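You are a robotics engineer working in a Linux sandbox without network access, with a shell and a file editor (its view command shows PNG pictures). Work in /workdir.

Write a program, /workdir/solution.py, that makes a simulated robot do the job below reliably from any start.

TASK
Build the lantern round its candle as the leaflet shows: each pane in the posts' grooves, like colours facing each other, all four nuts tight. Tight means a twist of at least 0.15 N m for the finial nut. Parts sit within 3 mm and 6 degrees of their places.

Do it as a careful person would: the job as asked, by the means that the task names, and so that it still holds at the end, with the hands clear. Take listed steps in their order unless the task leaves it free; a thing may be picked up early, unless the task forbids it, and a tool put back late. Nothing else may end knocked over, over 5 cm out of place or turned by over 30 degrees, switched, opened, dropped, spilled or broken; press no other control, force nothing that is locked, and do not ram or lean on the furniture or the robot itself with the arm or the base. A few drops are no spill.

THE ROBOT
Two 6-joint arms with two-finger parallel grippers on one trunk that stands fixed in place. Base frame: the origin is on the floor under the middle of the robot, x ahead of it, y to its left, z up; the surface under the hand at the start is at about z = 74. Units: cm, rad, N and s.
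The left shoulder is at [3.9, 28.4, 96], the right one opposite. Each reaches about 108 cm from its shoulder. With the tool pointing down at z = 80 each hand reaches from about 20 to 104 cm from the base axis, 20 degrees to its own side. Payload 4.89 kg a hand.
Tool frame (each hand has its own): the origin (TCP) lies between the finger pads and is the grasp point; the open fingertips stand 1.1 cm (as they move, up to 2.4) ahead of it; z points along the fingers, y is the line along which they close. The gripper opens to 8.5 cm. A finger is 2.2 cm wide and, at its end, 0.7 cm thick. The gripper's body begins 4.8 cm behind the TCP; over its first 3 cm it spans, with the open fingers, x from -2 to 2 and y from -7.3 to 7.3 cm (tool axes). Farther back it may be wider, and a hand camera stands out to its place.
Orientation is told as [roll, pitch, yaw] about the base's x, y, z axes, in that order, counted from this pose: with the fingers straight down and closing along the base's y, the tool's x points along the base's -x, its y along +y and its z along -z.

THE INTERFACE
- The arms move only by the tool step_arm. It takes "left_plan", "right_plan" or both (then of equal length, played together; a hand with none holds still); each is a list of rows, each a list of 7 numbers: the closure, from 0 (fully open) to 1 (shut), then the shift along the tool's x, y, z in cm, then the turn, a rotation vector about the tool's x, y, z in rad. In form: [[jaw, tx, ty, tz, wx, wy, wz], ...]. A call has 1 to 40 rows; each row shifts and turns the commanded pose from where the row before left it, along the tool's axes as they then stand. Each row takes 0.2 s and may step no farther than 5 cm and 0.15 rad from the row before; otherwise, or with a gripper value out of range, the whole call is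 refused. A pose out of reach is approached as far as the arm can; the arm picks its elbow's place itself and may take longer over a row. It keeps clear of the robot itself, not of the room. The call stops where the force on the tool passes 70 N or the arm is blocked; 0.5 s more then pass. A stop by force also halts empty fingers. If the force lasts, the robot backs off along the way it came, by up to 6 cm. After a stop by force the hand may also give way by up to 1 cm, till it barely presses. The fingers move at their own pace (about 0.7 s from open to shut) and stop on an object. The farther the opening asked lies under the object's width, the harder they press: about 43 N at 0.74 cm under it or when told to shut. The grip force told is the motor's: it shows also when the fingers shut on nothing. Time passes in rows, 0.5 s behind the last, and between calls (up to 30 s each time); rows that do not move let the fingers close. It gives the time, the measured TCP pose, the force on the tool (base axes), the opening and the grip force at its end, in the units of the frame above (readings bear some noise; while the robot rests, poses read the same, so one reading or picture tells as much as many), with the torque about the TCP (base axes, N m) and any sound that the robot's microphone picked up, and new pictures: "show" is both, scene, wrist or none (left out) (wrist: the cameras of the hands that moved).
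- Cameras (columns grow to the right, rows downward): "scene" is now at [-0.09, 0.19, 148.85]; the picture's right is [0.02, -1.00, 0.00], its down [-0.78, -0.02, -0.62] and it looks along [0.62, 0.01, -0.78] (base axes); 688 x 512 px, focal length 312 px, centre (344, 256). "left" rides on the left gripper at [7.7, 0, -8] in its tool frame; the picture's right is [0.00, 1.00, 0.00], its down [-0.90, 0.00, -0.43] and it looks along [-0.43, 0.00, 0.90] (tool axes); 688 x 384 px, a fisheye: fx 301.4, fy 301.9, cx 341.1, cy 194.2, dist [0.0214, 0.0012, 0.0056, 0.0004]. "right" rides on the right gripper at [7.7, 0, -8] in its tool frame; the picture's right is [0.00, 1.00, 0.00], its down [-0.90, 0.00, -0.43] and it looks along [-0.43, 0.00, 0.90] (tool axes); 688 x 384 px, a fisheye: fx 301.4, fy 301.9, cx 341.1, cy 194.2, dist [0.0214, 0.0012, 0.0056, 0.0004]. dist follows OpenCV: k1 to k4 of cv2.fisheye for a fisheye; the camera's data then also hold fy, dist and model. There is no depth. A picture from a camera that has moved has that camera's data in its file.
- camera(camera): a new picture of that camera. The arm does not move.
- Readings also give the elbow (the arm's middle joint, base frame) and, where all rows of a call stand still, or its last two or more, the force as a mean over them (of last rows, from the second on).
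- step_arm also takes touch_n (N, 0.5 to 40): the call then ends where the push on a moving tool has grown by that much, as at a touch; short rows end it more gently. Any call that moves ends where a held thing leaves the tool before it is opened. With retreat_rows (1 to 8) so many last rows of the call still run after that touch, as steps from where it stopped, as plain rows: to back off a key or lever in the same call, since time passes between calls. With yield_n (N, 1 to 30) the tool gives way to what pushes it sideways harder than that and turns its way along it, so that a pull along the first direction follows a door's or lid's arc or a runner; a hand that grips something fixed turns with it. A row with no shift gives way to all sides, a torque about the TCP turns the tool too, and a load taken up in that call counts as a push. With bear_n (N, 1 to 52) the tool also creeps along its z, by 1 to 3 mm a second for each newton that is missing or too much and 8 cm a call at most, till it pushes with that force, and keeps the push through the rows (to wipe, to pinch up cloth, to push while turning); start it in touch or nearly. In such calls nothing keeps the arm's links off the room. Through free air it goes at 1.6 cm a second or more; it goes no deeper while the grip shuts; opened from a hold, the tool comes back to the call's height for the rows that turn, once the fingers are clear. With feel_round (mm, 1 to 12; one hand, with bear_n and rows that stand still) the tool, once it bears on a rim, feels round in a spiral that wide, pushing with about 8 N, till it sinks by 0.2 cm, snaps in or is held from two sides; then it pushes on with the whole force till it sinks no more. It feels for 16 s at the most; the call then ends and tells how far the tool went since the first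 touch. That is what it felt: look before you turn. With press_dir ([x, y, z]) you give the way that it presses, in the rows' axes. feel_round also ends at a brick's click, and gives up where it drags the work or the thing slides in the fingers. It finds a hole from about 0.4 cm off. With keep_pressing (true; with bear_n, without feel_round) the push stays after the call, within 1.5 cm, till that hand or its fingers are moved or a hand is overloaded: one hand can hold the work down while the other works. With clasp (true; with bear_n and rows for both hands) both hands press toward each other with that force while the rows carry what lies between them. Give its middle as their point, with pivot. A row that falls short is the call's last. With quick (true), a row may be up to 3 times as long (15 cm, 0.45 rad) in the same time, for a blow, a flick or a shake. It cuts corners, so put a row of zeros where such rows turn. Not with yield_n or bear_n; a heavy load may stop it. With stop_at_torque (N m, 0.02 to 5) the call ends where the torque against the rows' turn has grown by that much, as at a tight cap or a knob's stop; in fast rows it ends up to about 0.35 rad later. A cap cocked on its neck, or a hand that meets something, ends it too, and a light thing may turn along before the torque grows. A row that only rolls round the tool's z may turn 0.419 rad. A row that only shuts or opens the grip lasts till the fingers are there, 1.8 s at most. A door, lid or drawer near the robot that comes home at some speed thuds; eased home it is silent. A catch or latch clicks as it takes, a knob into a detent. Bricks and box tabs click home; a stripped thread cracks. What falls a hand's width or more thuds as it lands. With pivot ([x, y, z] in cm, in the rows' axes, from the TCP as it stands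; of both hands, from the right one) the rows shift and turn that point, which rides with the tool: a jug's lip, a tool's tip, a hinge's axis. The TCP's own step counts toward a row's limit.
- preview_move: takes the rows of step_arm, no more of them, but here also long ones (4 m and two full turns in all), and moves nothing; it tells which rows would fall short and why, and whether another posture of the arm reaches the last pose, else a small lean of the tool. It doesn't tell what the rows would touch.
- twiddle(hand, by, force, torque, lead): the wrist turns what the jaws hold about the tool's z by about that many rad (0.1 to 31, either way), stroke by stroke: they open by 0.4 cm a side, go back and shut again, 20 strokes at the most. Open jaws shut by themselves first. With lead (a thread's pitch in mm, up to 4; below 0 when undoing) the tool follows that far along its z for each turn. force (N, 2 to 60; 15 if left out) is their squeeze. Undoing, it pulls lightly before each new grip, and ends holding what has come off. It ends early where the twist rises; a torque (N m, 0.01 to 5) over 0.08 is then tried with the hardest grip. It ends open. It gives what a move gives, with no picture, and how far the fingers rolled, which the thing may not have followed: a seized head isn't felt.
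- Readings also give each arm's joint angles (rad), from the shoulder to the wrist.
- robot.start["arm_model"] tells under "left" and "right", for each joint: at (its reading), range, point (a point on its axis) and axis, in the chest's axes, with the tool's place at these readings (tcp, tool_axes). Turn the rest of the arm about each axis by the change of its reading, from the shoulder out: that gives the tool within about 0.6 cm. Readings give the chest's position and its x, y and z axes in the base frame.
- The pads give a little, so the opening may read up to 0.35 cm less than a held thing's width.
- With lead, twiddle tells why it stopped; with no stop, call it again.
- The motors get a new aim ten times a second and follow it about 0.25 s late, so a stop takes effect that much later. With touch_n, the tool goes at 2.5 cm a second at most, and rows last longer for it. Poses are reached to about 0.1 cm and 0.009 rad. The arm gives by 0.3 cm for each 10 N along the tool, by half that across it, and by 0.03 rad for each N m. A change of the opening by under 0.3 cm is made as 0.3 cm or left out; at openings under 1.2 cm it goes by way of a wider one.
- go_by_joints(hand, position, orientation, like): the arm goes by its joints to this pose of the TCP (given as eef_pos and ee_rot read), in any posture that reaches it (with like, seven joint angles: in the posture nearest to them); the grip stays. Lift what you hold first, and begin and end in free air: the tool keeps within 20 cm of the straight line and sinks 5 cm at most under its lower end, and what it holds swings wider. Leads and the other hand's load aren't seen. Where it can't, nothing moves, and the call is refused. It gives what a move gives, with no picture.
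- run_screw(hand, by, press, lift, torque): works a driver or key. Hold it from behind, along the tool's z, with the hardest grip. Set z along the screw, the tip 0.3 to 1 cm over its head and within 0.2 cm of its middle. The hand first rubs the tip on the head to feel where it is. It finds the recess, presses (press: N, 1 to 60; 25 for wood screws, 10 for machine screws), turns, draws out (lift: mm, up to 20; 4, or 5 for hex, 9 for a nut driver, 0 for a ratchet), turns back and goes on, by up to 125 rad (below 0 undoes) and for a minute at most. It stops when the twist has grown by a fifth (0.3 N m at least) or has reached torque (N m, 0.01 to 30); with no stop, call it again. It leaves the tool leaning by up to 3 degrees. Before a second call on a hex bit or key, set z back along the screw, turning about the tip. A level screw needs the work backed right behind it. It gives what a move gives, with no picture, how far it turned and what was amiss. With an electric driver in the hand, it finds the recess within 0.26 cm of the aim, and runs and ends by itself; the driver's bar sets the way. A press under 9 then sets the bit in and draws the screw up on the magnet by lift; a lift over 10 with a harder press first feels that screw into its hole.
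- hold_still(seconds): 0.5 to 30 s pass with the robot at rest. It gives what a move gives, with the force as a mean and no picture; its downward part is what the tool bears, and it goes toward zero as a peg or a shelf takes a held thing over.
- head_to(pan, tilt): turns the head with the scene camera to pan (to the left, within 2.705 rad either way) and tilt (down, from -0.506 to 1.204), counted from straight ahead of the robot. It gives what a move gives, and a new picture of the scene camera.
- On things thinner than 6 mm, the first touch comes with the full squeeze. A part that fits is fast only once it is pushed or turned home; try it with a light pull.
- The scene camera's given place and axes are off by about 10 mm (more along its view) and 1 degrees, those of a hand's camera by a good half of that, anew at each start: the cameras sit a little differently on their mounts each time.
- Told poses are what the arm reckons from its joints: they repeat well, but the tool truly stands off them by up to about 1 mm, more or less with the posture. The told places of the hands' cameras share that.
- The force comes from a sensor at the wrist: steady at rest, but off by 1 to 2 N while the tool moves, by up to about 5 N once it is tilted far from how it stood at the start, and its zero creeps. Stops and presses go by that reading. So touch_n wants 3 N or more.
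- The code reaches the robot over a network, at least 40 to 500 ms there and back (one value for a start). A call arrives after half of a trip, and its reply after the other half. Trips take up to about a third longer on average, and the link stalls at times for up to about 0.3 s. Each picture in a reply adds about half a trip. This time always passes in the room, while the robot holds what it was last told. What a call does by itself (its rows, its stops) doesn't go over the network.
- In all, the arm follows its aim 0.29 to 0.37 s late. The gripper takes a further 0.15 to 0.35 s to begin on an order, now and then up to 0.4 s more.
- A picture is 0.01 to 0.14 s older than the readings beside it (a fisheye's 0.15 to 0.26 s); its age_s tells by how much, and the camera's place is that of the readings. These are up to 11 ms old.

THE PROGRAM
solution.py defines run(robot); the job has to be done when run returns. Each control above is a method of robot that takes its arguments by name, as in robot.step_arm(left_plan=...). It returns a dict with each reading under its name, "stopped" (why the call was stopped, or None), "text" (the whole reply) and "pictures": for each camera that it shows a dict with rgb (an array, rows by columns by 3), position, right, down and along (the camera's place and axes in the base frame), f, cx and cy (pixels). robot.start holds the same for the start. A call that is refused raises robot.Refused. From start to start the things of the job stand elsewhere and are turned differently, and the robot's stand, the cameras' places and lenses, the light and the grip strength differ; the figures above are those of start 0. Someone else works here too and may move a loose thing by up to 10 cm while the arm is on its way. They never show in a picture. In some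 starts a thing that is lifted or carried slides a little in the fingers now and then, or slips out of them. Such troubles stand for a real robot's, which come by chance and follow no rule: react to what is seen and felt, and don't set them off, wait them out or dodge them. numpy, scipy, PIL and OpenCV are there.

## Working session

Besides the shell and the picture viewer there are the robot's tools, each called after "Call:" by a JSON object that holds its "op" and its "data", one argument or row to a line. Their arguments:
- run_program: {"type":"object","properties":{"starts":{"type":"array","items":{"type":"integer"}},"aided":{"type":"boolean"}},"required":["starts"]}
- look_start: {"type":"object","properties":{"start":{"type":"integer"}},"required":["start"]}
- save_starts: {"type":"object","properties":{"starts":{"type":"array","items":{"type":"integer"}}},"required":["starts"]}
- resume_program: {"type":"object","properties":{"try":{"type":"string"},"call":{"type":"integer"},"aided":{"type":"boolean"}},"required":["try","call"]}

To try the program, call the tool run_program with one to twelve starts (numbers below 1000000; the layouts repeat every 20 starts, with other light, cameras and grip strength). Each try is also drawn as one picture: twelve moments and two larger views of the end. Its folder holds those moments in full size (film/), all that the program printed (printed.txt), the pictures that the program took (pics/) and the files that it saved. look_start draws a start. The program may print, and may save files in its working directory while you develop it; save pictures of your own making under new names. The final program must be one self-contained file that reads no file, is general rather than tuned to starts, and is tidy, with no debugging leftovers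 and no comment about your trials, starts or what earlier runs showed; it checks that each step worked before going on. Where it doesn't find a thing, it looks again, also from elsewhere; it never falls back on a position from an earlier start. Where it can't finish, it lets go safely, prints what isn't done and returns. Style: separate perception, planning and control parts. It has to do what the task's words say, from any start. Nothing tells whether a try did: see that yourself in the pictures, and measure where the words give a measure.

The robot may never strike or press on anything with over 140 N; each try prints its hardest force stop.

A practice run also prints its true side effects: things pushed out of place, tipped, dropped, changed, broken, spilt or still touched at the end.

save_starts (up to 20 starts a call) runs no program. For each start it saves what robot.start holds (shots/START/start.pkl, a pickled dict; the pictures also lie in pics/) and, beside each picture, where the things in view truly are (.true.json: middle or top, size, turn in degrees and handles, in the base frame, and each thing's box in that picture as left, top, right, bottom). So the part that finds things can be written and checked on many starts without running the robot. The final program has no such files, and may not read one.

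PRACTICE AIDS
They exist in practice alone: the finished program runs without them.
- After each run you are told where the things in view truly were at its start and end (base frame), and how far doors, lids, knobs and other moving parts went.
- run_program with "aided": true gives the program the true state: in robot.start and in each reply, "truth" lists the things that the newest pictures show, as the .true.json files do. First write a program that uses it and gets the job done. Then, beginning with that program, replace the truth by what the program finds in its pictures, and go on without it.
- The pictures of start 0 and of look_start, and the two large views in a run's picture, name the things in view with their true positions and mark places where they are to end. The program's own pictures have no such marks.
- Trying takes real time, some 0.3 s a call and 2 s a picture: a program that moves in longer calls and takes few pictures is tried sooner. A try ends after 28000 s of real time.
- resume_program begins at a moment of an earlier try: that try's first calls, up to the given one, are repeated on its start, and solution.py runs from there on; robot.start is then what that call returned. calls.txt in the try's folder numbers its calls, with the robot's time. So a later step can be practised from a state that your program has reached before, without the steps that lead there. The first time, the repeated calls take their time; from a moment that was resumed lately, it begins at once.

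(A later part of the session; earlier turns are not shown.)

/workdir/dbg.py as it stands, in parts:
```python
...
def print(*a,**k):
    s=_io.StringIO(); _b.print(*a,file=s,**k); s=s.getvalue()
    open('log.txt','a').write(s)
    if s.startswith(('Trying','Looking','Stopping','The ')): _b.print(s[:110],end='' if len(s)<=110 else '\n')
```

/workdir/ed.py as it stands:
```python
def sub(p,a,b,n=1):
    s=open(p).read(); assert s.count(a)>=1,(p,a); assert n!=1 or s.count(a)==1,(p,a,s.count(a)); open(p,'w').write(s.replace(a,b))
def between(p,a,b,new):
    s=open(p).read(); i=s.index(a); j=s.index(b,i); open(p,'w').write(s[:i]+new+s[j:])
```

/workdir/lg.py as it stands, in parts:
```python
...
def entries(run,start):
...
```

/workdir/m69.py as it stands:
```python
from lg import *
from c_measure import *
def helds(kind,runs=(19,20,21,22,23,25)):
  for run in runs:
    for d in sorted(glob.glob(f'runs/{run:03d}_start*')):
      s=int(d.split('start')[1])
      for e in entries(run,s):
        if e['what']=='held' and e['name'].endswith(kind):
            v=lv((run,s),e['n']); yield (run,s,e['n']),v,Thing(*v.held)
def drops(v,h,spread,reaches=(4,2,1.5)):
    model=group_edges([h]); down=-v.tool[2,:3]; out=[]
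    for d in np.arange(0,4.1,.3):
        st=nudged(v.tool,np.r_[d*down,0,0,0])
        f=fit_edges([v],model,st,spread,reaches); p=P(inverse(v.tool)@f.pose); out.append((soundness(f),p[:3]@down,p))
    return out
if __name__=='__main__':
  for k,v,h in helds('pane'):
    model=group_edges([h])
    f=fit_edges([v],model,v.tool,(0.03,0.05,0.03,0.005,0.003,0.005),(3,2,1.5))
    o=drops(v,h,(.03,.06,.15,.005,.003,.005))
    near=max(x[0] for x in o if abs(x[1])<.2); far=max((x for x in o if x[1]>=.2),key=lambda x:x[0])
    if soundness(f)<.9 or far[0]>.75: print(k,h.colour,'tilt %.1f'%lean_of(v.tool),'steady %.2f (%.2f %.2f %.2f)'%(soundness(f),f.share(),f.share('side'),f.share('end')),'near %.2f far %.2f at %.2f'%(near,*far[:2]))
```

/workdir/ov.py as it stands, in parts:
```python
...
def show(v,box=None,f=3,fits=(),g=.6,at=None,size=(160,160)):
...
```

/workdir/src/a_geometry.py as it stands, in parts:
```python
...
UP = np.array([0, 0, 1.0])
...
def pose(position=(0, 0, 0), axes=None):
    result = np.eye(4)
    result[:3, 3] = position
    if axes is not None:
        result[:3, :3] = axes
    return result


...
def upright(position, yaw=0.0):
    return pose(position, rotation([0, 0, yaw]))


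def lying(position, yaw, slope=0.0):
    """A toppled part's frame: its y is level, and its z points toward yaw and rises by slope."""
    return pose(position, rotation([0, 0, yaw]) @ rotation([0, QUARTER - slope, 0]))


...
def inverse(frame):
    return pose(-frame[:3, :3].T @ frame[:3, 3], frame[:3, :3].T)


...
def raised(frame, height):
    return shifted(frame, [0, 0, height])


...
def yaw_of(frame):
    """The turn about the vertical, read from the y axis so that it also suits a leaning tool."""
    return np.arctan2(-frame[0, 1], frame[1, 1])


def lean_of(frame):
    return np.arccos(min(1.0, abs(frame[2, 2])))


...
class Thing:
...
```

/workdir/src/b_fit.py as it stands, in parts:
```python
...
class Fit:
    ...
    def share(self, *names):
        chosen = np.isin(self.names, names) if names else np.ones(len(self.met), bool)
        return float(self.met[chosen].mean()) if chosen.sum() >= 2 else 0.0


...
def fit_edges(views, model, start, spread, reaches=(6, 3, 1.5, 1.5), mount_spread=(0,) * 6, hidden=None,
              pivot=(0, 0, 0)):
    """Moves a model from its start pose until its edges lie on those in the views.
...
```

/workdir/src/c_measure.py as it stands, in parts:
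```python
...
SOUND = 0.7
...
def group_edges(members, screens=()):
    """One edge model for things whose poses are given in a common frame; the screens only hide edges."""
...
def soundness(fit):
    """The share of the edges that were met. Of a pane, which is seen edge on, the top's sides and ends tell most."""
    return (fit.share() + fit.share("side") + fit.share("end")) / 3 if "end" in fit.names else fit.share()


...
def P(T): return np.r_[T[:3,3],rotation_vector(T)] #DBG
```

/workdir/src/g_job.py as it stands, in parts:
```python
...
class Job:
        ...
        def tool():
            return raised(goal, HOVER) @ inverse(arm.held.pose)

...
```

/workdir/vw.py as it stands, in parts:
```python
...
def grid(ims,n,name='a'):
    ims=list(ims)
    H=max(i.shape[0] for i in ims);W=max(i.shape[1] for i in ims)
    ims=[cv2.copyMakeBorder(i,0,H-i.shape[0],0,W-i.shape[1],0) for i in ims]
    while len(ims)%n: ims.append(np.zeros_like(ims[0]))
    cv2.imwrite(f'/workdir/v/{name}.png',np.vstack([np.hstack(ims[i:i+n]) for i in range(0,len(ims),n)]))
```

```bash
cd /workdir && python3 - <<'EOF'
s=open('m69.py').read()
s=s.replace("near=max(x[0] for x in o if abs(x[1])<.2); far=max((x for x in o if x[1]>=.2),key=lambda x:x[0])","near=max([0]+[x[0] for x in o if abs(x[1])<.2]); far=max([(0,0)]+[x for x in o if x[1]>=.2],key=lambda x:x[0])")
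s=s.replace("(19,20,21,22,23,25)","(20,21,22,23,25)")
open('m69.py','w').write(s)
EOF
python3 m69.py
```

```text
(20, 10, 52) amber tilt 0.0 steady 0.76 (0.76 1.00 0.51) near 0.76 far 0.74 at 0.42
(20, 10, 56) amber tilt 0.0 steady 1.00 (1.00 1.00 1.00) near 0.98 far 0.85 at 0.59
(20, 10, 67) violet tilt 0.0 steady 0.87 (0.81 0.95 0.84) near 0.87 far 0.82 at 0.48
(20, 11, 52) amber tilt 0.0 steady 0.87 (0.87 1.00 0.73) near 0.87 far 0.75 at 0.38
(20, 11, 59) amber tilt 0.0 steady 0.79 (0.80 1.00 0.58) near 1.00 far 0.75 at 0.51
(20, 11, 63) violet tilt 0.0 steady 0.75 (0.72 1.00 0.53) near 0.75 far 0.60 at 0.30
(20, 11, 67) violet tilt 0.0 steady 0.86 (0.87 1.00 0.72) near 0.85 far 0.75 at 0.41
(20, 13, 76) violet tilt 0.0 steady 0.50 (0.49 1.00 0.00) near 0.99 far 0.71 at 1.33
(20, 3, 52) amber tilt 0.0 steady 0.68 (0.74 0.75 0.55) near 0.92 far 0.88 at 0.53
(20, 3, 56) amber tilt 0.0 steady 0.79 (0.84 0.79 0.75) near 0.79 far 0.74 at 0.40
(20, 3, 60) violet tilt 0.0 steady 0.66 (0.72 0.75 0.50) near 0.66 far 0.79 at 1.11
(20, 3, 67) violet tilt 0.0 steady 0.74 (0.81 0.75 0.67) near 0.75 far 0.69 at 0.47
(20, 4, 54) amber tilt 0.0 steady 1.00 (1.00 1.00 1.00) near 1.00 far 0.82 at 0.61
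(20, 4, 58) amber tilt 0.0 steady 1.00 (1.00 1.00 1.00) near 1.00 far 0.84 at 0.52
(20, 4, 62) violet tilt 0.0 steady 0.83 (0.82 1.00 0.67) near 1.00 far 0.66 at 0.52
(20, 4, 66) violet tilt 0.0 steady 0.84 (0.85 1.00 0.67) near 0.80 far 0.84 at 0.62
(20, 5, 53) amber tilt 0.0 steady 0.94 (0.97 0.85 1.00) near 0.00 far 0.98 at 0.70
(20, 5, 68) amber tilt 0.0 steady 0.64 (0.65 0.95 0.33) near 0.00 far 0.93 at 0.45
(20, 5, 72) amber tilt 0.0 steady 0.64 (0.64 0.94 0.33) near 0.00 far 0.77 at 0.50
(20, 5, 76) violet tilt 0.0 steady 0.96 (0.97 0.94 0.96) near 0.98 far 0.78 at 0.53
(20, 5, 80) violet tilt 0.0 steady 0.66 (0.66 1.00 0.33) near 0.96 far 0.83 at 0.46
(20, 8, 71) amber tilt 0.0 steady 0.72 (0.71 0.95 0.50) near 0.72 far 0.68 at 0.50
(20, 8, 82) violet tilt 0.0 steady 0.72 (0.65 1.00 0.50) near 0.98 far 0.71 at 0.43
(20, 9, 59) amber tilt 0.0 steady 0.75 (0.75 1.00 0.50) near 1.00 far 0.63 at 1.40
(20, 9, 63) violet tilt 0.0 steady 0.80 (0.79 0.95 0.67) near 0.80 far 0.64 at 0.51
(20, 9, 67) violet tilt 0.0 steady 0.82 (0.79 0.95 0.72) near 0.98 far 0.55 at 0.97
(21, 0, 46) amber tilt 0.0 steady 1.00 (1.00 1.00 1.00) near 1.00 far 0.75 at 0.71
(21, 0, 50) amber tilt 0.0 steady 1.00 (1.00 1.00 1.00) near 1.00 far 0.75 at 0.85
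(21, 15, 57) violet tilt 0.0 steady 0.80 (0.82 0.82 0.75) near 0.80 far 0.74 at 0.82
(21, 15, 61) violet tilt 0.0 steady 0.80 (0.82 0.82 0.75) near 0.80 far 0.74 at 0.71
(21, 17, 57) violet tilt 0.0 steady 0.94 (0.95 0.86 1.00) near 0.91 far 0.84 at 0.72
(21, 18, 54) amber tilt 0.0 steady 0.62 (0.64 0.71 0.50) near 0.60 far 1.00 at 0.66
(21, 18, 55) amber tilt 0.0 steady 1.00 (1.00 1.00 1.00) near 1.00 far 0.82 at 0.78
(21, 18, 62) amber tilt 0.0 steady 0.91 (0.95 0.78 1.00) near 0.96 far 0.88 at 0.82
(21, 18, 66) violet tilt 0.0 steady 0.94 (0.96 0.85 1.00) near 1.00 far 0.99 at 0.85
(21, 18, 70) violet tilt 0.2 steady 0.83 (0.82 1.00 0.67) near 0.79 far 0.88 at 0.60
(25, 14, 61) violet tilt 0.0 steady 0.80 (0.76 0.92 0.72) near 0.74 far 0.61 at 3.63
(25, 14, 68) violet tilt 0.0 steady 0.84 (0.82 0.92 0.77) near 0.83 far 0.79 at 0.64
(25, 21, 49) amber tilt 0.0 steady 0.48 (0.30 0.80 0.33) near 0.48 far 0.63 at 0.68
(25, 21, 50) amber tilt 0.0 steady 0.54 (0.64 0.64 0.33) near 0.54 far 0.87 at 0.65
(25, 21, 70) amber tilt 0.0 steady 0.70 (0.79 0.64 0.67) near 0.72 far 1.00 at 0.64
(25, 21, 79) violet tilt 0.0 steady 0.87 (0.89 1.00 0.73) near 0.87 far 0.75 at 0.63
(25, 22, 72) amber tilt 0.0 steady 1.00 (1.00 1.00 1.00) near 1.00 far 0.75 at 0.80
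(25, 22, 76) violet tilt 0.0 steady 0.95 (0.95 1.00 0.89) near 0.95 far 0.96 at 0.20
(25, 22, 80) violet tilt 0.2 steady 1.00 (1.00 1.00 1.00) near 1.00 far 0.75 at 0.59
(25, 23, 76) violet tilt 0.0 steady 0.87 (0.85 1.00 0.75) near 0.87 far 0.71 at 0.72
(25, 25, 75) violet tilt 0.0 steady 0.83 (0.83 1.00 0.67) near 0.83 far 0.74 at 0.76
(25, 25, 82) violet tilt 0.0 steady 1.00 (0.99 1.00 1.00) near 1.00 far 0.76 at 0.58
(25, 26, 66) amber tilt 0.0 steady 0.89 (0.93 0.73 1.00) near 0.90 far 0.70 at 0.74
(25, 26, 70) amber tilt 0.0 steady 0.87 (0.92 0.70 1.00) near 0.91 far 0.70 at 0.79
(25, 26, 74) violet tilt 0.0 steady 0.86 (0.89 0.74 0.96) near 0.88 far 0.82 at 0.72
(25, 26, 78) violet tilt 0.0 steady 0.72 (0.77 0.73 0.67) near 0.78 far 0.58 at 0.73
(25, 26, 79) violet tilt 0.0 steady 0.66 (0.70 0.77 0.50) near 0.84 far 0.58 at 1.29
(25, 26, 80) violet tilt 0.0 steady 0.89 (0.92 0.74 1.00) near 0.95 far 0.57 at 0.70
(25, 27, 47) amber tilt 0.0 steady 1.00 (1.00 1.00 1.00) near 1.00 far 0.87 at 0.23
(25, 27, 55) violet tilt 0.0 steady 0.73 (0.75 0.78 0.67) near 0.73 far 0.71 at 0.96
(25, 27, 56) violet tilt 0.1 steady 0.61 (0.62 0.55 0.67) near 0.60 far 0.61 at 0.53
(25, 27, 57) violet tilt 0.1 steady 0.34 (0.51 0.06 0.44) near 0.50 far 0.35 at 2.22
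(25, 27, 58) violet tilt 0.1 steady 0.55 (0.69 0.06 0.91) near 0.76 far 0.53 at 1.57
(25, 27, 73) violet tilt 0.0 steady 0.74 (0.76 0.78 0.67) near 0.74 far 0.70 at 0.94
(25, 27, 74) violet tilt 0.0 steady 0.81 (0.82 0.95 0.67) near 0.81 far 0.62 at 1.78
(25, 28, 58) violet tilt 0.0 steady 0.81 (0.83 0.81 0.78) near 0.80 far 0.73 at 0.80
```

```bash
cd /workdir && cat > m70.py <<'EOF'
from m69 import *
for kind in ('post','roof'):
  for k,v,h in helds(kind):
    model=group_edges([h])
    f=fit_edges([v],model,v.tool,(0.03,0.05,0.03,0.005,0.003,0.005),(3,2,1.5))
    if soundness(f)>.85: continue
    o=drops(v,h,(.03,.06,.2,.005,.003,.005),(6,3,1.5)); b=max(o,key=lambda x:x[0])
    print(k,kind,'tilt %.1f'%lean_of(v.tool),'steady %.2f'%soundness(f),'best %.2f'%b[0],b[2])
EOF
python3 m70.py
```

```text
(20, 5, 45) post tilt 0.2 steady 0.58 best 0.98 [ 0.045 -0.016  0.288  0.006  0.003 -0.   ]
(20, 8, 59) post tilt 0.0 steady 0.65 best 0.93 [-0.012 -0.035  0.241  0.001  0.001 -0.001]
(21, 16, 38) post tilt 0.0 steady 0.74 best 0.99 [-0.017  0.052  0.295  0.    -0.001 -0.001]
(21, 16, 47) post tilt 0.0 steady 0.54 best 0.55 [ 0.039  0.053 -0.004  0.012  0.003 -0.001]
(21, 17, 30) post tilt 0.0 steady 0.78 best 0.77 [-0.015 -0.013  0.071  0.005 -0.003  0.001]
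(21, 18, 46) post tilt 0.0 steady 0.61 best 0.88 [-0.013 -0.005  0.264 -0.001  0.005 -0.   ]
(21, 19, 59) post tilt 0.0 steady 0.47 best 0.64 [ 0.015 -0.006  1.699  0.02   0.002 -0.004]
(22, 20, 72) post tilt 0.0 steady 0.42 best 1.00 [-0.044 -0.015  3.091  0.004 -0.001 -0.   ]
(22, 20, 95) post tilt 0.0 steady 0.46 best 0.99 [-0.076  0.001  0.59   0.004  0.    -0.001]
(22, 24, 83) post tilt 0.0 steady 0.54 best 0.94 [-0.038 -0.007  0.533 -0.004  0.     0.003]
(22, 29, 65) post tilt 0.0 steady 0.64 best 0.98 [-0.047 -0.037  0.508 -0.009  0.001 -0.   ]
(22, 29, 70) post tilt 0.0 steady 0.62 best 1.00 [-0.032 -0.026  3.144 -0.    -0.002 -0.002]
(22, 35, 49) post tilt 0.0 steady 0.52 best 0.99 [-0.038 -0.002  2.357 -0.002 -0.001  0.001]
(23, 42, 79) post tilt 0.0 steady 0.70 best 0.96 [-0.02   0.003  0.175 -0.004 -0.003 -0.004]
(23, 42, 84) post tilt 0.0 steady 0.65 best 0.92 [-0.027  0.017  2.365  0.002  0.001 -0.001]
(23, 42, 107) post tilt 0.0 steady 0.54 best 0.95 [-0.036  0.006  2.529 -0.002 -0.003 -0.   ]
(23, 44, 89) post tilt 0.0 steady 0.49 best 0.97 [-0.034 -0.013  3.098  0.005 -0.003  0.001]
(23, 44, 113) post tilt 0.0 steady 0.44 best 1.00 [-0.003 -0.011  1.163 -0.001  0.001 -0.001]
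(23, 49, 74) post tilt 0.0 steady 0.67 best 0.98 [-0.04  -0.07   0.362 -0.001 -0.     0.001]
(23, 49, 94) post tilt 0.0 steady 0.56 best 0.98 [-0.045 -0.092  1.265 -0.011  0.003  0.001]
(23, 49, 128) post tilt 0.0 steady 0.66 best 0.95 [-0.039 -0.067  0.187 -0.003 -0.006 -0.   ]
(23, 52, 116) post tilt 0.0 steady 0.52 best 0.90 [-0.033 -0.002  1.244 -0.002 -0.001  0.   ]
(25, 14, 38) post tilt 0.0 steady 0.83 best 0.95 [-0.039 -0.073  0.131 -0.003 -0.002 -0.002]
(25, 21, 38) post tilt 0.0 steady 0.52 best 0.92 [-0.061 -0.086  0.332 -0.005 -0.002  0.   ]
(25, 21, 43) post tilt 0.2 steady 0.63 best 0.96 [-0.039 -0.089  0.115 -0.013 -0.006  0.005]
(25, 26, 61) post tilt 0.0 steady 0.48 best 0.95 [-0.045  0.005  1.665  0.002 -0.001 -0.   ]
(25, 27, 42) post tilt 0.0 steady 0.63 best 0.86 [-0.025 -0.024  0.318 -0.001  0.001 -0.   ]
(20, 3, 88) roof tilt 0.0 steady 0.80 best 0.80 [-0.054  0.033  0.045 -0.002 -0.    -0.001]
(20, 4, 73) roof tilt 0.0 steady 0.82 best 0.82 [ 0.006  0.005 -0.02   0.     0.    -0.003]
(25, 26, 90) roof tilt 0.0 steady 0.54 best 0.90 [-0.01   0.01   0.289 -0.001 -0.003 -0.004]
(25, 28, 65) roof tilt 0.0 steady 0.85 best 0.86 [-0.01   0.03   0.073  0.004  0.001  0.001]
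```

```bash
cd /workdir && python3 - <<'EOF'
from ed import *
between('src/c_measure.py','def measure_slide','def fit_lantern','''def fit_held(view, held, drop, leeway):
    """Fits a thing, given in the tool's frame, that has sunk in the fingers by about the drop.

    Returns how well that bears it out, and the drop found.
    """
    frame = upright(view.tool[:3, 3], yaw_of(view.tool))
    model = group_edges([Thing(held.kind, inverse(frame) @ view.tool @ held.pose, held.colour)])
    fit = fit_edges([view], model, raised(frame, -drop), (0.03, 0.06, leeway, 0.005, 0.003, 0.005), (6, 3, 1.5))
    return soundness(fit), frame[2, 3] - fit.pose[2, 3]


def measure_drop(view, held):
    """How far a thing has sunk in the fingers, or None if it doesn't sit in them as it did."""
    steady = fit_held(view, held, 0, 0.03)[0]
    print(f"      held {held.name}: {steady:.2f}") #DBG
    if steady < 0.8:
        merit, drop = max(fit_held(view, held, drop, 0.2) for drop in np.arange(0, 4, 0.3))
        print(f"      SLID {held.name}: {merit:.2f} {drop:.2f}") #DBG
        if merit > max(SOUND, steady + 0.2):
            return drop
    return 0.0 if steady > 0.6 else None


def has_sunk(view, held, drop):
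    """Whether a thing has rather sunk in the fingers by this drop than not at all."""
    print(f"      sunk {held.name} {drop:.2f}?", fit_held(view, held, drop, 0.1), fit_held(view, held, 0, 0.03)) #DBG
    return fit_held(view, held, drop, 0.1)[0] > fit_held(view, held, 0, 0.03)[0]


''')
EOF
cat > m71.py <<'EOF'
from m69 import *
import io,contextlib
for kind in sys.argv[1:]:
  st=[]
  for k,v,h in helds(kind,(21,22,23,25) if kind=='pane' else (20,21,22,23,25)):
    s=fit_held(v,h,0,.03)[0]; st.append(s)
    if s<.8:
        with contextlib.redirect_stdout(io.StringIO()): d=measure_drop(v,h)
        print(k,kind,v.by[1:3],'tilt %.1f'%lean_of(v.tool),'steady %.2f'%s,'best %.2f %.2f'%max(fit_held(v,h,x,.2) for x in np.arange(0,4,.3)),'->',d and round(d,2))
  print(kind,len(st),np.percentile(st,[5,25,50]))
EOF
python3 m71.py candle nut pane roof
```

```text
(22, 20, 40) candle ['hover', 'line_up'] tilt 0.0 steady 0.59 best 0.98 1.02 -> 1.02
(22, 20, 41) candle ['hover', 'line_up'] tilt 0.0 steady 0.54 best 0.90 0.22 -> 0.22
(22, 20, 42) candle ['hover', 'line_up'] tilt 0.0 steady 0.66 best 0.67 0.01 -> 0.0
(22, 24, 52) candle ['hover', 'set_down'] tilt 0.8 steady 0.73 best 0.73 0.02 -> 0.0
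(22, 24, 56) candle ['hover', 'line_up'] tilt 0.0 steady 0.47 best 1.00 1.04 -> 1.04
(22, 29, 40) candle ['hover', 'line_up'] tilt 0.0 steady 0.77 best 0.96 0.34 -> 0.0
(22, 35, 26) candle ['hover', 'line_up'] tilt 0.0 steady 0.52 best 0.99 3.13 -> 3.13
(23, 42, 49) candle ['hover', 'line_up'] tilt 0.0 steady 0.73 best 0.98 0.38 -> 0.38
(23, 44, 61) candle ['hover', 'line_up'] tilt 0.0 steady 0.40 best 0.95 3.36 -> 3.36
(23, 49, 54) candle ['hover', 'line_up'] tilt 0.0 steady 0.69 best 0.97 1.04 -> 1.04
(23, 52, 45) candle ['hover', 'set_down'] tilt 0.0 steady 0.49 best 0.75 0.25 -> 0.25
(23, 52, 52) candle ['hover', 'set_down'] tilt 0.8 steady 0.73 best 1.00 0.00 -> 0.0
(23, 52, 56) candle ['hover', 'line_up'] tilt 0.0 steady 0.47 best 1.00 1.04 -> 1.04
(25, 26, 40) candle ['hover', 'line_up'] tilt 0.0 steady 0.39 best 0.98 1.33 -> 1.33
candle 47 [0.472 0.731 0.929]
(20, 10, 104) nut ['put_on', 'bring'] tilt 0.0 steady 0.77 best 0.87 0.09 -> 0.0
(20, 13, 112) nut ['put_on', 'bring'] tilt 0.0 steady 0.67 best 0.76 0.02 -> 0.0
(20, 3, 95) nut ['put_on', 'bring'] tilt 0.0 steady 0.76 best 0.77 0.09 -> 0.0
(20, 3, 104) nut ['put_on', 'bring'] tilt 0.0 steady 0.55 best 0.62 0.05 -> None
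(20, 4, 89) nut ['put_on', 'bring'] tilt 0.0 steady 0.72 best 0.82 0.11 -> 0.0
(20, 5, 103) nut ['put_on', 'bring'] tilt 0.0 steady 0.70 best 0.88 0.06 -> 0.0
(20, 8, 105) nut ['put_on', 'bring'] tilt 0.0 steady 0.71 best 0.71 0.04 -> 0.0
(20, 8, 122) nut ['put_on', 'bring'] tilt 0.0 steady 0.71 best 0.75 0.09 -> 0.0
(20, 9, 84) nut ['put_on', 'bring'] tilt 0.0 steady 0.73 best 0.76 0.03 -> 0.0
(21, 15, 72) nut ['put_on', 'bring'] tilt 0.0 steady 0.79 best 0.77 0.09 -> 0.0
(21, 15, 92) nut ['put_on', 'bring'] tilt 0.0 steady 0.76 best 0.77 0.06 -> 0.0
(21, 18, 135) nut ['put_on', 'bring'] tilt 0.0 steady 0.68 best 0.93 0.12 -> 0.12
(25, 22, 97) nut ['hover', 'line_up'] tilt 0.0 steady 0.50 best 1.00 0.47 -> 0.47
(25, 22, 98) nut ['hover', 'set_down'] tilt 0.0 steady 0.50 best 1.00 0.48 -> 0.48
(25, 22, 116) nut ['hover', 'line_up'] tilt 0.0 steady 0.76 best 1.00 0.20 -> 0.2
(25, 25, 102) nut ['hover', 'line_up'] tilt 0.0 steady 0.67 best 0.80 0.14 -> 0.0
(25, 26, 95) nut ['hover', 'line_up'] tilt 0.0 steady 0.79 best 0.81 0.09 -> 0.0
(25, 26, 129) nut ['hover', 'line_up'] tilt 0.0 steady 0.79 best 0.82 0.05 -> 0.0
(25, 28, 72) nut ['hover', 'line_up'] tilt 0.0 steady 0.76 best 0.76 0.08 -> 0.0
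(25, 28, 91) nut ['hover', 'line_up'] tilt 0.0 steady 0.65 best 0.75 0.08 -> 0.0
nut 83 [0.667 0.8   0.906]
(21, 15, 57) pane ['put_on', 'bring'] tilt 0.0 steady 0.80 best 0.80 0.00 -> 0.0
(21, 18, 54) pane ['put_on', 'bring'] tilt 0.0 steady 0.64 best 1.00 0.66 -> 0.66
(21, 18, 70) pane ['put_on', 'bring'] tilt 0.2 steady 0.78 best 0.89 0.52 -> 0.0
(25, 14, 61) pane ['hover', 'line_up'] tilt 0.0 steady 0.74 best 0.75 0.08 -> 0.0
(25, 21, 49) pane ['put_on', 'bring'] tilt 0.0 steady 0.48 best 0.63 0.68 -> None
(25, 21, 50) pane ['hover', 'set_down'] tilt 0.0 steady 0.54 best 0.87 0.65 -> 0.65
(25, 21, 70) pane ['hover', 'line_up'] tilt 0.0 steady 0.70 best 1.00 0.64 -> 0.64
(25, 26, 78) pane ['hover', 'line_up'] tilt 0.0 steady 0.73 best 0.78 0.11 -> 0.0
(25, 26, 79) pane ['hover', 'line_up'] tilt 0.0 steady 0.70 best 0.80 0.03 -> 0.0
(25, 27, 55) pane ['hover', 'line_up'] tilt 0.0 steady 0.73 best 0.73 0.08 -> 0.0
(25, 27, 56) pane ['hover', 'line_up'] tilt 0.1 steady 0.60 best 0.66 1.22 -> 0.0
(25, 27, 57) pane ['hover', 'set_down'] tilt 0.1 steady 0.66 best 0.66 -0.00 -> 0.0
(25, 27, 58) pane ['hover', 'set_down'] tilt 0.1 steady 0.76 best 0.76 0.16 -> 0.0
(25, 27, 73) pane ['hover', 'line_up'] tilt 0.0 steady 0.74 best 0.74 0.07 -> 0.0
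(25, 28, 58) pane ['hover', 'line_up'] tilt 0.0 steady 0.79 best 0.79 0.06 -> 0.0
pane 62 [0.644 0.81  0.911]
roof 20 [0.815 0.868 0.884]
```

```bash
cd /workdir && cat > m72.py <<'EOF'
from m69 import *
ims=[]
for r,s,n in ((20,3,104),(20,13,112),(25,28,91),(21,18,135),(25,22,97),(25,21,90)):
    v=lv((r,s),n); h=Thing(*v.held)
    frame = upright(v.tool[:3, 3], yaw_of(v.tool))
    model = group_edges([Thing(h.kind, inverse(frame) @ v.tool @ h.pose, h.colour)])
    for sp in ((0.03, 0.06, .03, 0.005, 0.003, 0.005),(0.06, 0.1, .06, 0.005, 0.003, 0.005)):
        f = fit_edges([v], model, frame,sp , (6, 3, 1.5)); print(r,s,n,'%.2f'%f.share(),P(inverse(frame)@f.pose),{k:(round(f.share(k),2),int((f.names==k).sum())) for k in set(f.names)})
    ims.append(show(v,at=(v.tool@h.pose)[:3,3]+UP,size=(110,110),f=4,fits=[(model,f.pose)]))
grid(ims,3)
EOF
python3 m72.py
```

```text
20 3 104 0.55 [ 0.013  0.081 -0.002  0.001 -0.    -0.   ] {np.str_('flank'): (0.0, 6), np.str_('collar'): (0.67, 33), np.str_('cap'): (0.33, 3)}
20 3 104 0.60 [ 0.055  0.083 -0.075  0.    -0.    -0.   ] {np.str_('flank'): (0.0, 6), np.str_('collar'): (0.74, 34), np.str_('cap'): (0.33, 3)}
20 13 112 0.67 [ 0.026  0.035  0.001  0.001 -0.     0.   ] {np.str_('cap'): (0.0, 1), np.str_('collar'): (0.66, 32)}
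20 13 112 0.67 [ 0.041  0.036 -0.02   0.    -0.     0.   ] {np.str_('cap'): (0.0, 1), np.str_('collar'): (0.66, 32)}
25 28 91 0.65 [ 0.015  0.031  0.003  0.001 -0.    -0.   ] {np.str_('cap'): (0.33, 3), np.str_('collar'): (0.68, 28)}
25 28 91 0.68 [ 0.028  0.035 -0.019  0.    -0.    -0.   ] {np.str_('cap'): (0.33, 3), np.str_('collar'): (0.71, 28)}
21 18 135 0.68 [ 0.029  0.04  -0.     0.001 -0.     0.   ] {np.str_('collar'): (0.68, 28)}
21 18 135 0.71 [ 0.051  0.037 -0.04   0.    -0.     0.   ] {np.str_('collar'): (0.71, 28)}
25 22 97 0.50 [-0.133  0.046 -0.069  0.001  0.003  0.   ] {np.str_('collar'): (0.5, 28)}
25 22 97 0.97 [-0.083  0.065 -0.287  0.     0.001  0.   ] {np.str_('collar'): (0.97, 29)}
25 21 90 1.00 [ 0.009  0.03   0.014  0.    -0.     0.   ] {np.str_('cap'): (1.0, 3), np.str_('collar'): (1.0, 27)}
25 21 90 1.00 [0.008 0.031 0.016 0.    0.    0.   ] {np.str_('cap'): (1.0, 3), np.str_('collar'): (1.0, 27)}
```

View /workdir/v/a.png

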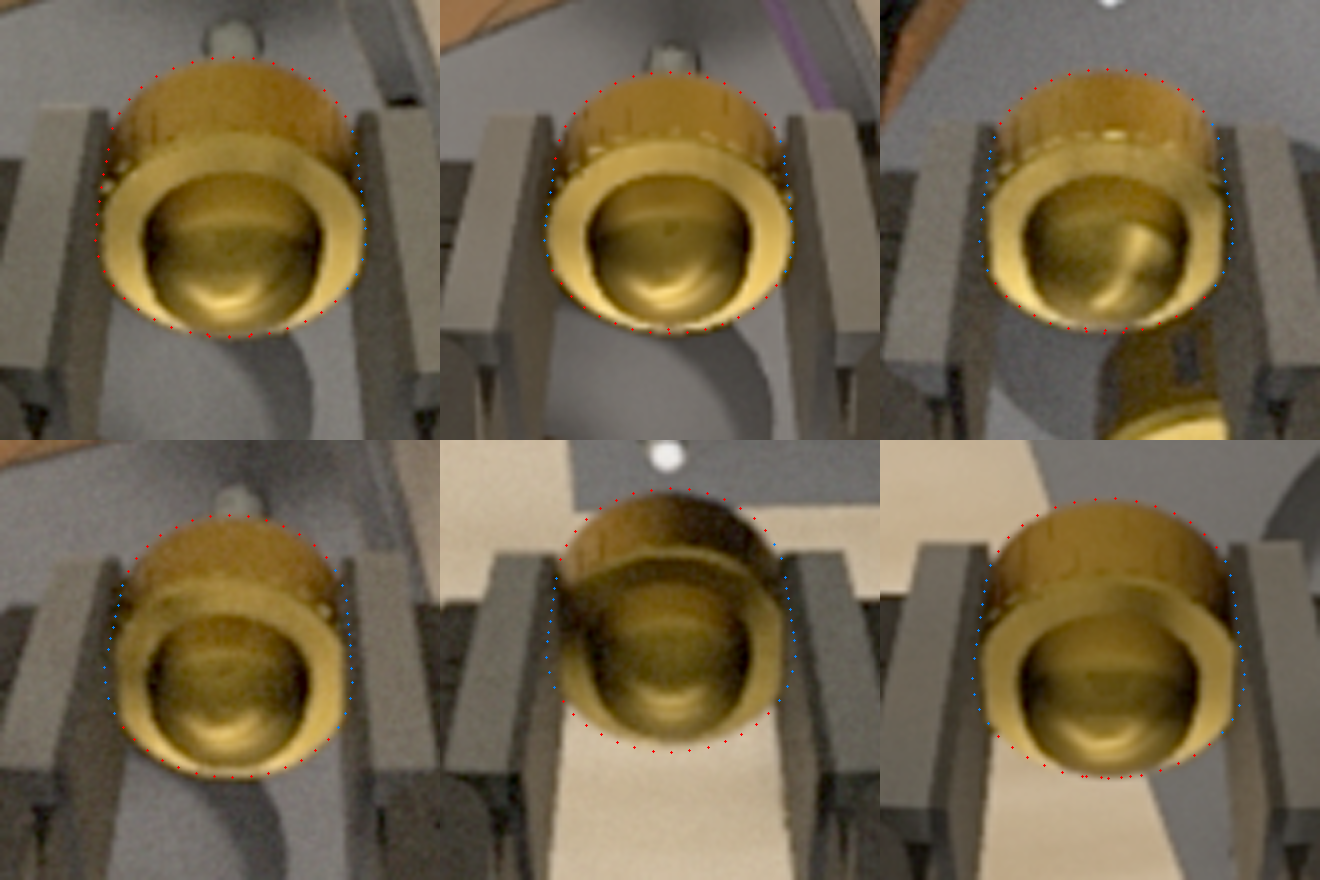

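```bash
cd /workdir && cat > m73.py <<'EOF'
from m69 import *
import b_fit,c_measure
H=[(v,h) for k,v,h in helds('nut',(20,21,25)) if k[:2]!=(25,22)]
R=[]
for run in (21,25):
  for d in sorted(glob.glob(f'runs/{run:03d}_start*')):
    s=int(d.split('start')[1])
    for e in entries(run,s):
        if e['name']=='nut' and e['by']=='pick_up' and not((run,s)==(25,26) and e['n']>140): R.append((lv((run,s),e['n']),np.array([*e['cur']['xy'],74.04])))
T=[lv((25,26),n) for n in (145,159,173)]
T0=lying([56.4,-11.03,75.02],np.radians(175),-.68)@pose(-1.1*UP)
for r,c,cr,cb in ((1.3,1.3,.82,1.75),(1.27,1.3,.82,1.75),(1.25,1.3,.82,1.75),(1.27,1.25,.82,1.75),(1.27,1.35,.82,1.75),(1.27,1.3,.78,1.75),(1.27,1.3,.82,1.65),(1.27,1.3,.76,1.85)):
    b_fit.NUT_RADIUS,b_fit.NUT_COLLAR,b_fit.CAP_RADIUS,b_fit.CAP_BRIM=r,c,cr,cb
    a=[fit_held(v,h,0,.03)[0] for v,h in H]
    b=[fit_edges([v],nut_edges,upright(p),(.5,.5,0,0,0,0),(10,6,3,1.5,1.5)).share() for v,p in R]
    t=[fit_edges([v],nut_edges,T0,(.2,.2,.2,.1,.02,0),(6,3,1.5,1.5),pivot=1.1*UP).share() for v in T]
    print(r,c,cr,cb,np.percentile(a,[0,5,25,50]),np.percentile(b,[0,5,25,50]),np.round(t,2))
EOF
python3 m73.py
```

```text
1.3 1.3 0.82 1.75 [0.548 0.673 0.8   0.898] [0.731 0.942 1.    1.   ] [0.89 0.91 0.89]
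1.27 1.3 0.82 1.75 [0.622 0.72  0.825 0.913] [0.5   0.708 0.769 0.827] [0.89 0.84 0.89]
1.25 1.3 0.82 1.75 [0.6   0.713 0.826 0.876] [0.519 0.573 0.615 0.635] [0.8  0.78 0.78]
1.27 1.25 0.82 1.75 [0.61  0.756 0.832 0.914] [0.615 0.635 0.654 0.75 ] [0.93 0.91 0.91]
1.27 1.35 0.82 1.75 [0.63  0.691 0.808 0.892] [0.537 0.789 0.833 0.889] [0.79 0.7  0.75]
1.27 1.3 0.78 1.75 [0.619 0.714 0.817 0.909] [0.5   0.708 0.769 0.827] [0.89 0.84 0.89]
1.27 1.3 0.82 1.65 [0.565 0.689 0.8   0.876] [0.5   0.708 0.769 0.827] [0.84 0.82 0.84]
1.27 1.3 0.76 1.85 [0.619 0.714 0.812 0.907] [0.5   0.708 0.769 0.827] [0.91 0.86 0.91]
```

```bash
cd /workdir && python3 - <<'EOF'
from ed import *
between('src/c_measure.py','def fit_held','def fit_lantern','''def fit_held(view, held, drop):
    """Fits a thing, given in the tool's frame, that has sunk in the fingers by about the drop.

    Returns how well that bears it out, and the drop found.
    """
    frame = upright(view.tool[:3, 3], yaw_of(view.tool))
    model = group_edges([Thing(held.kind, inverse(frame) @ view.tool @ held.pose, held.colour)])
    fit = fit_edges([view], model, raised(frame, -drop), (0.03, 0.06, 0.15, 0.005, 0.003, 0.005), (6, 3, 1.5))
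    return soundness(fit), frame[2, 3] - fit.pose[2, 3]


def measure_drop(view, held):
    """How far a thing has sunk in the fingers, or None if it has shifted in some other way."""
    merit, drop = fit_held(view, held, 0)
    print(f"      held {held.name}: {merit:.2f} {drop:.2f}") #DBG
    if merit < 0.8:
        deeper = max(fit_held(view, held, guess) for guess in np.arange(0.3, 4, 0.3))
        print(f"      SLID {held.name}: {deeper[0]:.2f} {deeper[1]:.2f}") #DBG
        if deeper[0] > max(SOUND, merit + 0.2):
            merit, drop = deeper
    return drop * (drop > 0.15) if merit > 0.6 else None


def has_sunk(view, held, drop):
    """Whether a thing has rather sunk in the fingers by this drop than not at all."""
    print(f"      sunk {held.name} {drop:.2f}?", fit_held(view, held, drop), fit_held(view, held, 0)) #DBG
    return max(fit_held(view, held, guess) for guess in (0, drop))[1] > drop - 0.3


''')
EOF
cat > m71.py <<'EOF'
from m69 import *
import io,contextlib
for kind in sys.argv[1:]:
  st=[]
  for k,v,h in helds(kind,(21,22,23,25) if kind=='pane' else (20,21,22,23,25)):
    s,d0=fit_held(v,h,0); st.append(s)
    with contextlib.redirect_stdout(io.StringIO()): d=measure_drop(v,h)
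    if s<.7 or d!=0:
        print(k,kind,v.by[1],'steady %.2f %.2f'%(s,d0),'best %.2f %.2f'%max(fit_held(v,h,x) for x in np.arange(0,4,.3)),'->',d and round(d,2))
  print(kind,len(st),np.percentile(st,[5,25,50]))
v=lv((25,21),49); print(has_sunk(v,Thing(*v.held),.65))
EOF
python3 m71.py candle nut pane roof post
```

```text
(22, 20, 40) candle hover steady 0.61 0.03 best 0.98 1.02 -> 1.02
(22, 20, 41) candle hover steady 0.52 -0.03 best 0.90 0.22 -> 0.22
(22, 20, 42) candle hover steady 0.66 0.01 best 0.66 0.01 -> 0.0
(22, 24, 56) candle hover steady 0.50 -0.02 best 1.00 1.04 -> 1.04
(22, 35, 26) candle hover steady 0.57 0.05 best 0.99 3.14 -> 3.14
(23, 42, 49) candle hover steady 0.72 0.09 best 0.98 0.38 -> 0.38
(23, 44, 61) candle hover steady 0.45 -0.07 best 0.95 3.43 -> 3.43
(23, 49, 54) candle hover steady 0.71 0.04 best 0.97 1.04 -> 1.04
(23, 52, 45) candle hover steady 0.71 0.24 best 0.75 0.25 -> 0.24
(23, 52, 51) candle hover steady 0.85 0.38 best 1.00 0.68 -> 0.38
(23, 52, 56) candle hover steady 0.51 0.11 best 1.00 1.04 -> 1.04
(25, 26, 40) candle hover steady 0.39 0.03 best 0.98 1.33 -> 1.33
candle 47 [0.502 0.761 0.948]
(20, 13, 112) nut put_on steady 0.67 -0.00 best 0.79 0.03 -> -0.0
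(20, 3, 104) nut put_on steady 0.60 0.03 best 0.62 0.06 -> 0.0
(20, 5, 103) nut put_on steady 0.67 -0.03 best 0.88 0.09 -> 0.0
(20, 8, 99) nut put_on steady 0.97 0.15 best 0.97 0.18 -> 0.15
(20, 8, 105) nut put_on steady 0.68 0.02 best 0.71 0.06 -> 0.0
(21, 18, 135) nut put_on steady 0.68 0.00 best 0.93 0.13 -> 0.0
(25, 22, 97) nut hover steady 1.00 0.44 best 1.00 0.48 -> 0.44
(25, 22, 98) nut hover steady 1.00 0.45 best 1.00 0.49 -> 0.45
(25, 22, 116) nut hover steady 0.76 0.04 best 1.00 0.21 -> 0.21
(25, 25, 102) nut hover steady 0.65 0.08 best 0.80 0.15 -> 0.0
(25, 28, 91) nut hover steady 0.68 -0.01 best 0.84 0.13 -> -0.0
nut 83 [0.678 0.842 0.938]
(21, 18, 54) pane put_on steady 0.61 -0.06 best 1.00 0.66 -> 0.66
(25, 21, 49) pane put_on steady 0.48 -0.07 best 0.63 0.68 -> None
(25, 21, 50) pane hover steady 0.54 0.04 best 0.87 0.65 -> 0.65
(25, 21, 70) pane hover steady 0.72 0.05 best 1.00 0.64 -> 0.64
(25, 27, 56) pane hover steady 0.60 -0.15 best 0.66 0.92 -> -0.0
(25, 27, 57) pane hover steady 0.66 -0.00 best 0.66 -0.00 -> -0.0
pane 62 [0.614 0.801 0.921]
(25, 26, 90) roof hover steady 0.90 0.29 best 0.90 0.29 -> 0.29
roof 20 [0.815 0.868 0.889]
(20, 5, 45) post put_on steady 0.58 0.12 best 0.98 0.29 -> 0.29
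(20, 8, 59) post put_on steady 0.93 0.24 best 0.93 0.25 -> 0.24
(21, 16, 38) post put_on steady 0.88 0.29 best 0.99 0.30 -> 0.29
(21, 16, 47) post put_on steady 0.56 -0.00 best 0.56 -0.00 -> None
(21, 18, 46) post put_on steady 0.88 0.26 best 0.88 0.27 -> 0.26
(21, 19, 59) post put_on steady 0.54 -0.16 best 0.67 1.71 -> None
(22, 20, 72) post hover steady 0.55 -0.18 best 1.00 3.10 -> 3.1
(22, 20, 95) post hover steady 0.56 0.01 best 0.99 0.59 -> 0.59
(22, 24, 83) post hover steady 0.56 -0.05 best 0.94 0.53 -> 0.53
(22, 29, 65) post hover steady 0.57 -0.02 best 0.98 0.51 -> 0.51
(22, 29, 70) post hover steady 0.65 -0.09 best 1.00 3.15 -> 3.15
(22, 35, 49) post hover steady 0.61 -0.12 best 0.99 2.36 -> 2.36
(23, 42, 79) post hover steady 0.96 0.17 best 0.96 0.18 -> 0.17
(23, 42, 84) post hover steady 0.71 -0.07 best 0.92 2.37 -> 2.37
(23, 42, 107) post hover steady 0.54 0.12 best 0.95 2.54 -> 2.54
(23, 44, 89) post hover steady 0.51 0.04 best 0.97 3.11 -> 3.11
(23, 44, 113) post hover steady 0.46 0.10 best 1.00 1.17 -> 1.17
(23, 49, 74) post hover steady 0.62 -0.18 best 0.98 0.36 -> 0.36
(23, 49, 94) post hover steady 0.66 -0.04 best 0.98 1.27 -> 1.27
(23, 49, 128) post hover steady 0.95 0.18 best 0.95 0.19 -> 0.18
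(23, 52, 116) post hover steady 0.52 0.16 best 0.90 1.25 -> 1.25
(25, 21, 38) post hover steady 0.76 0.27 best 0.92 0.33 -> 0.27
(25, 26, 61) post hover steady 0.45 0.13 best 0.95 1.67 -> 1.67
(25, 27, 42) post hover steady 0.62 0.11 best 0.86 0.32 -> 0.32
post 154 [0.558 0.897 0.956]
      sunk amber pane 0.65? (0.6299435028248588, np.float64(0.6781440679334736)) (0.477466251298027, np.float64(-0.07405385920505125))
True
```

```bash
cd /workdir && cat runs/0{19,20,21,25}_*/log.txt 2>/dev/null | grep -a "Looking again\|Stopping" | sed 's/.*Looking/Looking/' | sort | uniq -c | sort -rn; grep -a -H "caught at" runs/02[15]_*/log.txt | awk -F: '{print $1}' | uniq -c; grep -a -H "located" runs/025_*/log.txt | sed 's/.view.*located/located/;s/runs.025_//;s/.log.txt//' | cut -c1-100
```

```text
     15 Looking again: no post is to be seen.
     13 Looking again: the nut isn't where it was seen.
     12 Looking again: the amber pane isn't where it was seen.
     11 Looking again: the violet pane isn't where it was seen.
      7 Looking again: the nut left the right hand.
      5 Looking again: the candle isn't where it was seen.
      5 Looking again: no hand can get at the post.
      3 Stopping: no post is to be seen. Not done: post, amber pane, amber pane, violet pane, violet pane, roof, nut, nut, nut, nut.
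      3 Looking again: no candle is to be seen.
      2 Stopping: the nut isn't where it was seen. Not done: nut.
      2 Stopping: the amber pane isn't where it was seen. Not in place: amber pane, amber pane, violet pane, violet pane, roof, nut, nut, nut, nut.
      2 Looking again: the post left the left hand.
      2 Looking again: the post has slid in the fingers.
      2 Looking again: the candle doesn't go in.
      2 Looking again: the amber pane doesn't go all the way down.
      1 Stopping: the violet pane isn't where it was seen. Not in place: violet pane, violet pane, roof, nut, nut, nut, nut.
      1 Stopping: the violet pane isn't where it was seen. Not done: violet pane, roof, nut, nut, nut, nut.
      1 Stopping: no post is to be seen. Not in place: post, amber pane, amber pane, violet pane, violet pane, roof, nut, nut, nut, nut.
      1 Stopping: no hand can get at the post. Not in place: post, amber pane, amber pane, violet pane, violet pane, roof, nut, nut, nut, nut.
      1 Stopping: no candle is to be seen. Not done: candle, post, post, post, post, amber pane, amber pane, violet pane, violet pane, roof, nut, nut, nut, nut.
      1 Looking again: the violet pane has slid in the fingers.
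      1 Looking again: the roof isn't where it was seen.
      1 Looking again: the nut left the left hand.
      1 Looking again: the nut has slid in the fingers.
      1 Looking again: the fingers didn't close on the nut.
      1 Looking again: the candle left the left hand.
      1 Looking again: the amber pane left the right hand.
      1 Looking again: the amber pane doesn't go in.
      5 runs/021_start15/log.txt
      1 runs/021_start17/log.txt
      5 runs/021_start18/log.txt
      1 runs/021_start19/log.txt
      2 runs/025_start14/log.txt
     24 runs/025_start23/log.txt
      5 runs/025_start25/log.txt
      2 runs/025_start26/log.txt
      1 runs/025_start27/log.txt
start14:   located right: 1422 0.68 [0.039 0.012 0.003] True
start14:   located right: 1181 0.69 [ 0.014 -0.003 -0.   ] True
start14:   located right: 1004 0.67 [-0.022  0.02   0.   ] False
start21:   located right: 983 0.81 [-0.029  0.024 -0.001] False
start22:   located right: 985 0.83 [-0.015  0.011 -0.002] False
start23:   located right: 1389 0.85 [-0.011 -0.037 -0.006] True
start23:   located right: 1262 0.84 [0.017 0.017 0.001] True
start23:   located right: 1060 0.76 [-0.013 -0.035 -0.001] True
start23:   located right: 976 0.84 [-0.027  0.032 -0.   ] False
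start23:   located left: 1052 0.22 [0.055 0.034 0.007] True
start23:   located right: 477 0.83 [ 0.042 -0.051 -0.001] True
start25:   located right: 394 0.79 [ 0.023  0.016 -0.   ] True
start25:   located right: 1374 0.77 [-0.002  0.009  0.005] True
start25:   located right: 1172 0.76 [-0.027  0.006  0.001] True
start25:   located right: 964 0.84 [ 0.011 -0.01  -0.001] False
start26:   located right: 1106 0.76 [-0.03  -0.029  0.002] True
start26:   located right: 1013 0.79 [-0.     0.004 -0.   ] False
start27:   located right: 1110 0.78 [ 0.001  0.012 -0.006] True
start28:   located right: 993 0.80 [-0.049  0.015  0.001] False
```

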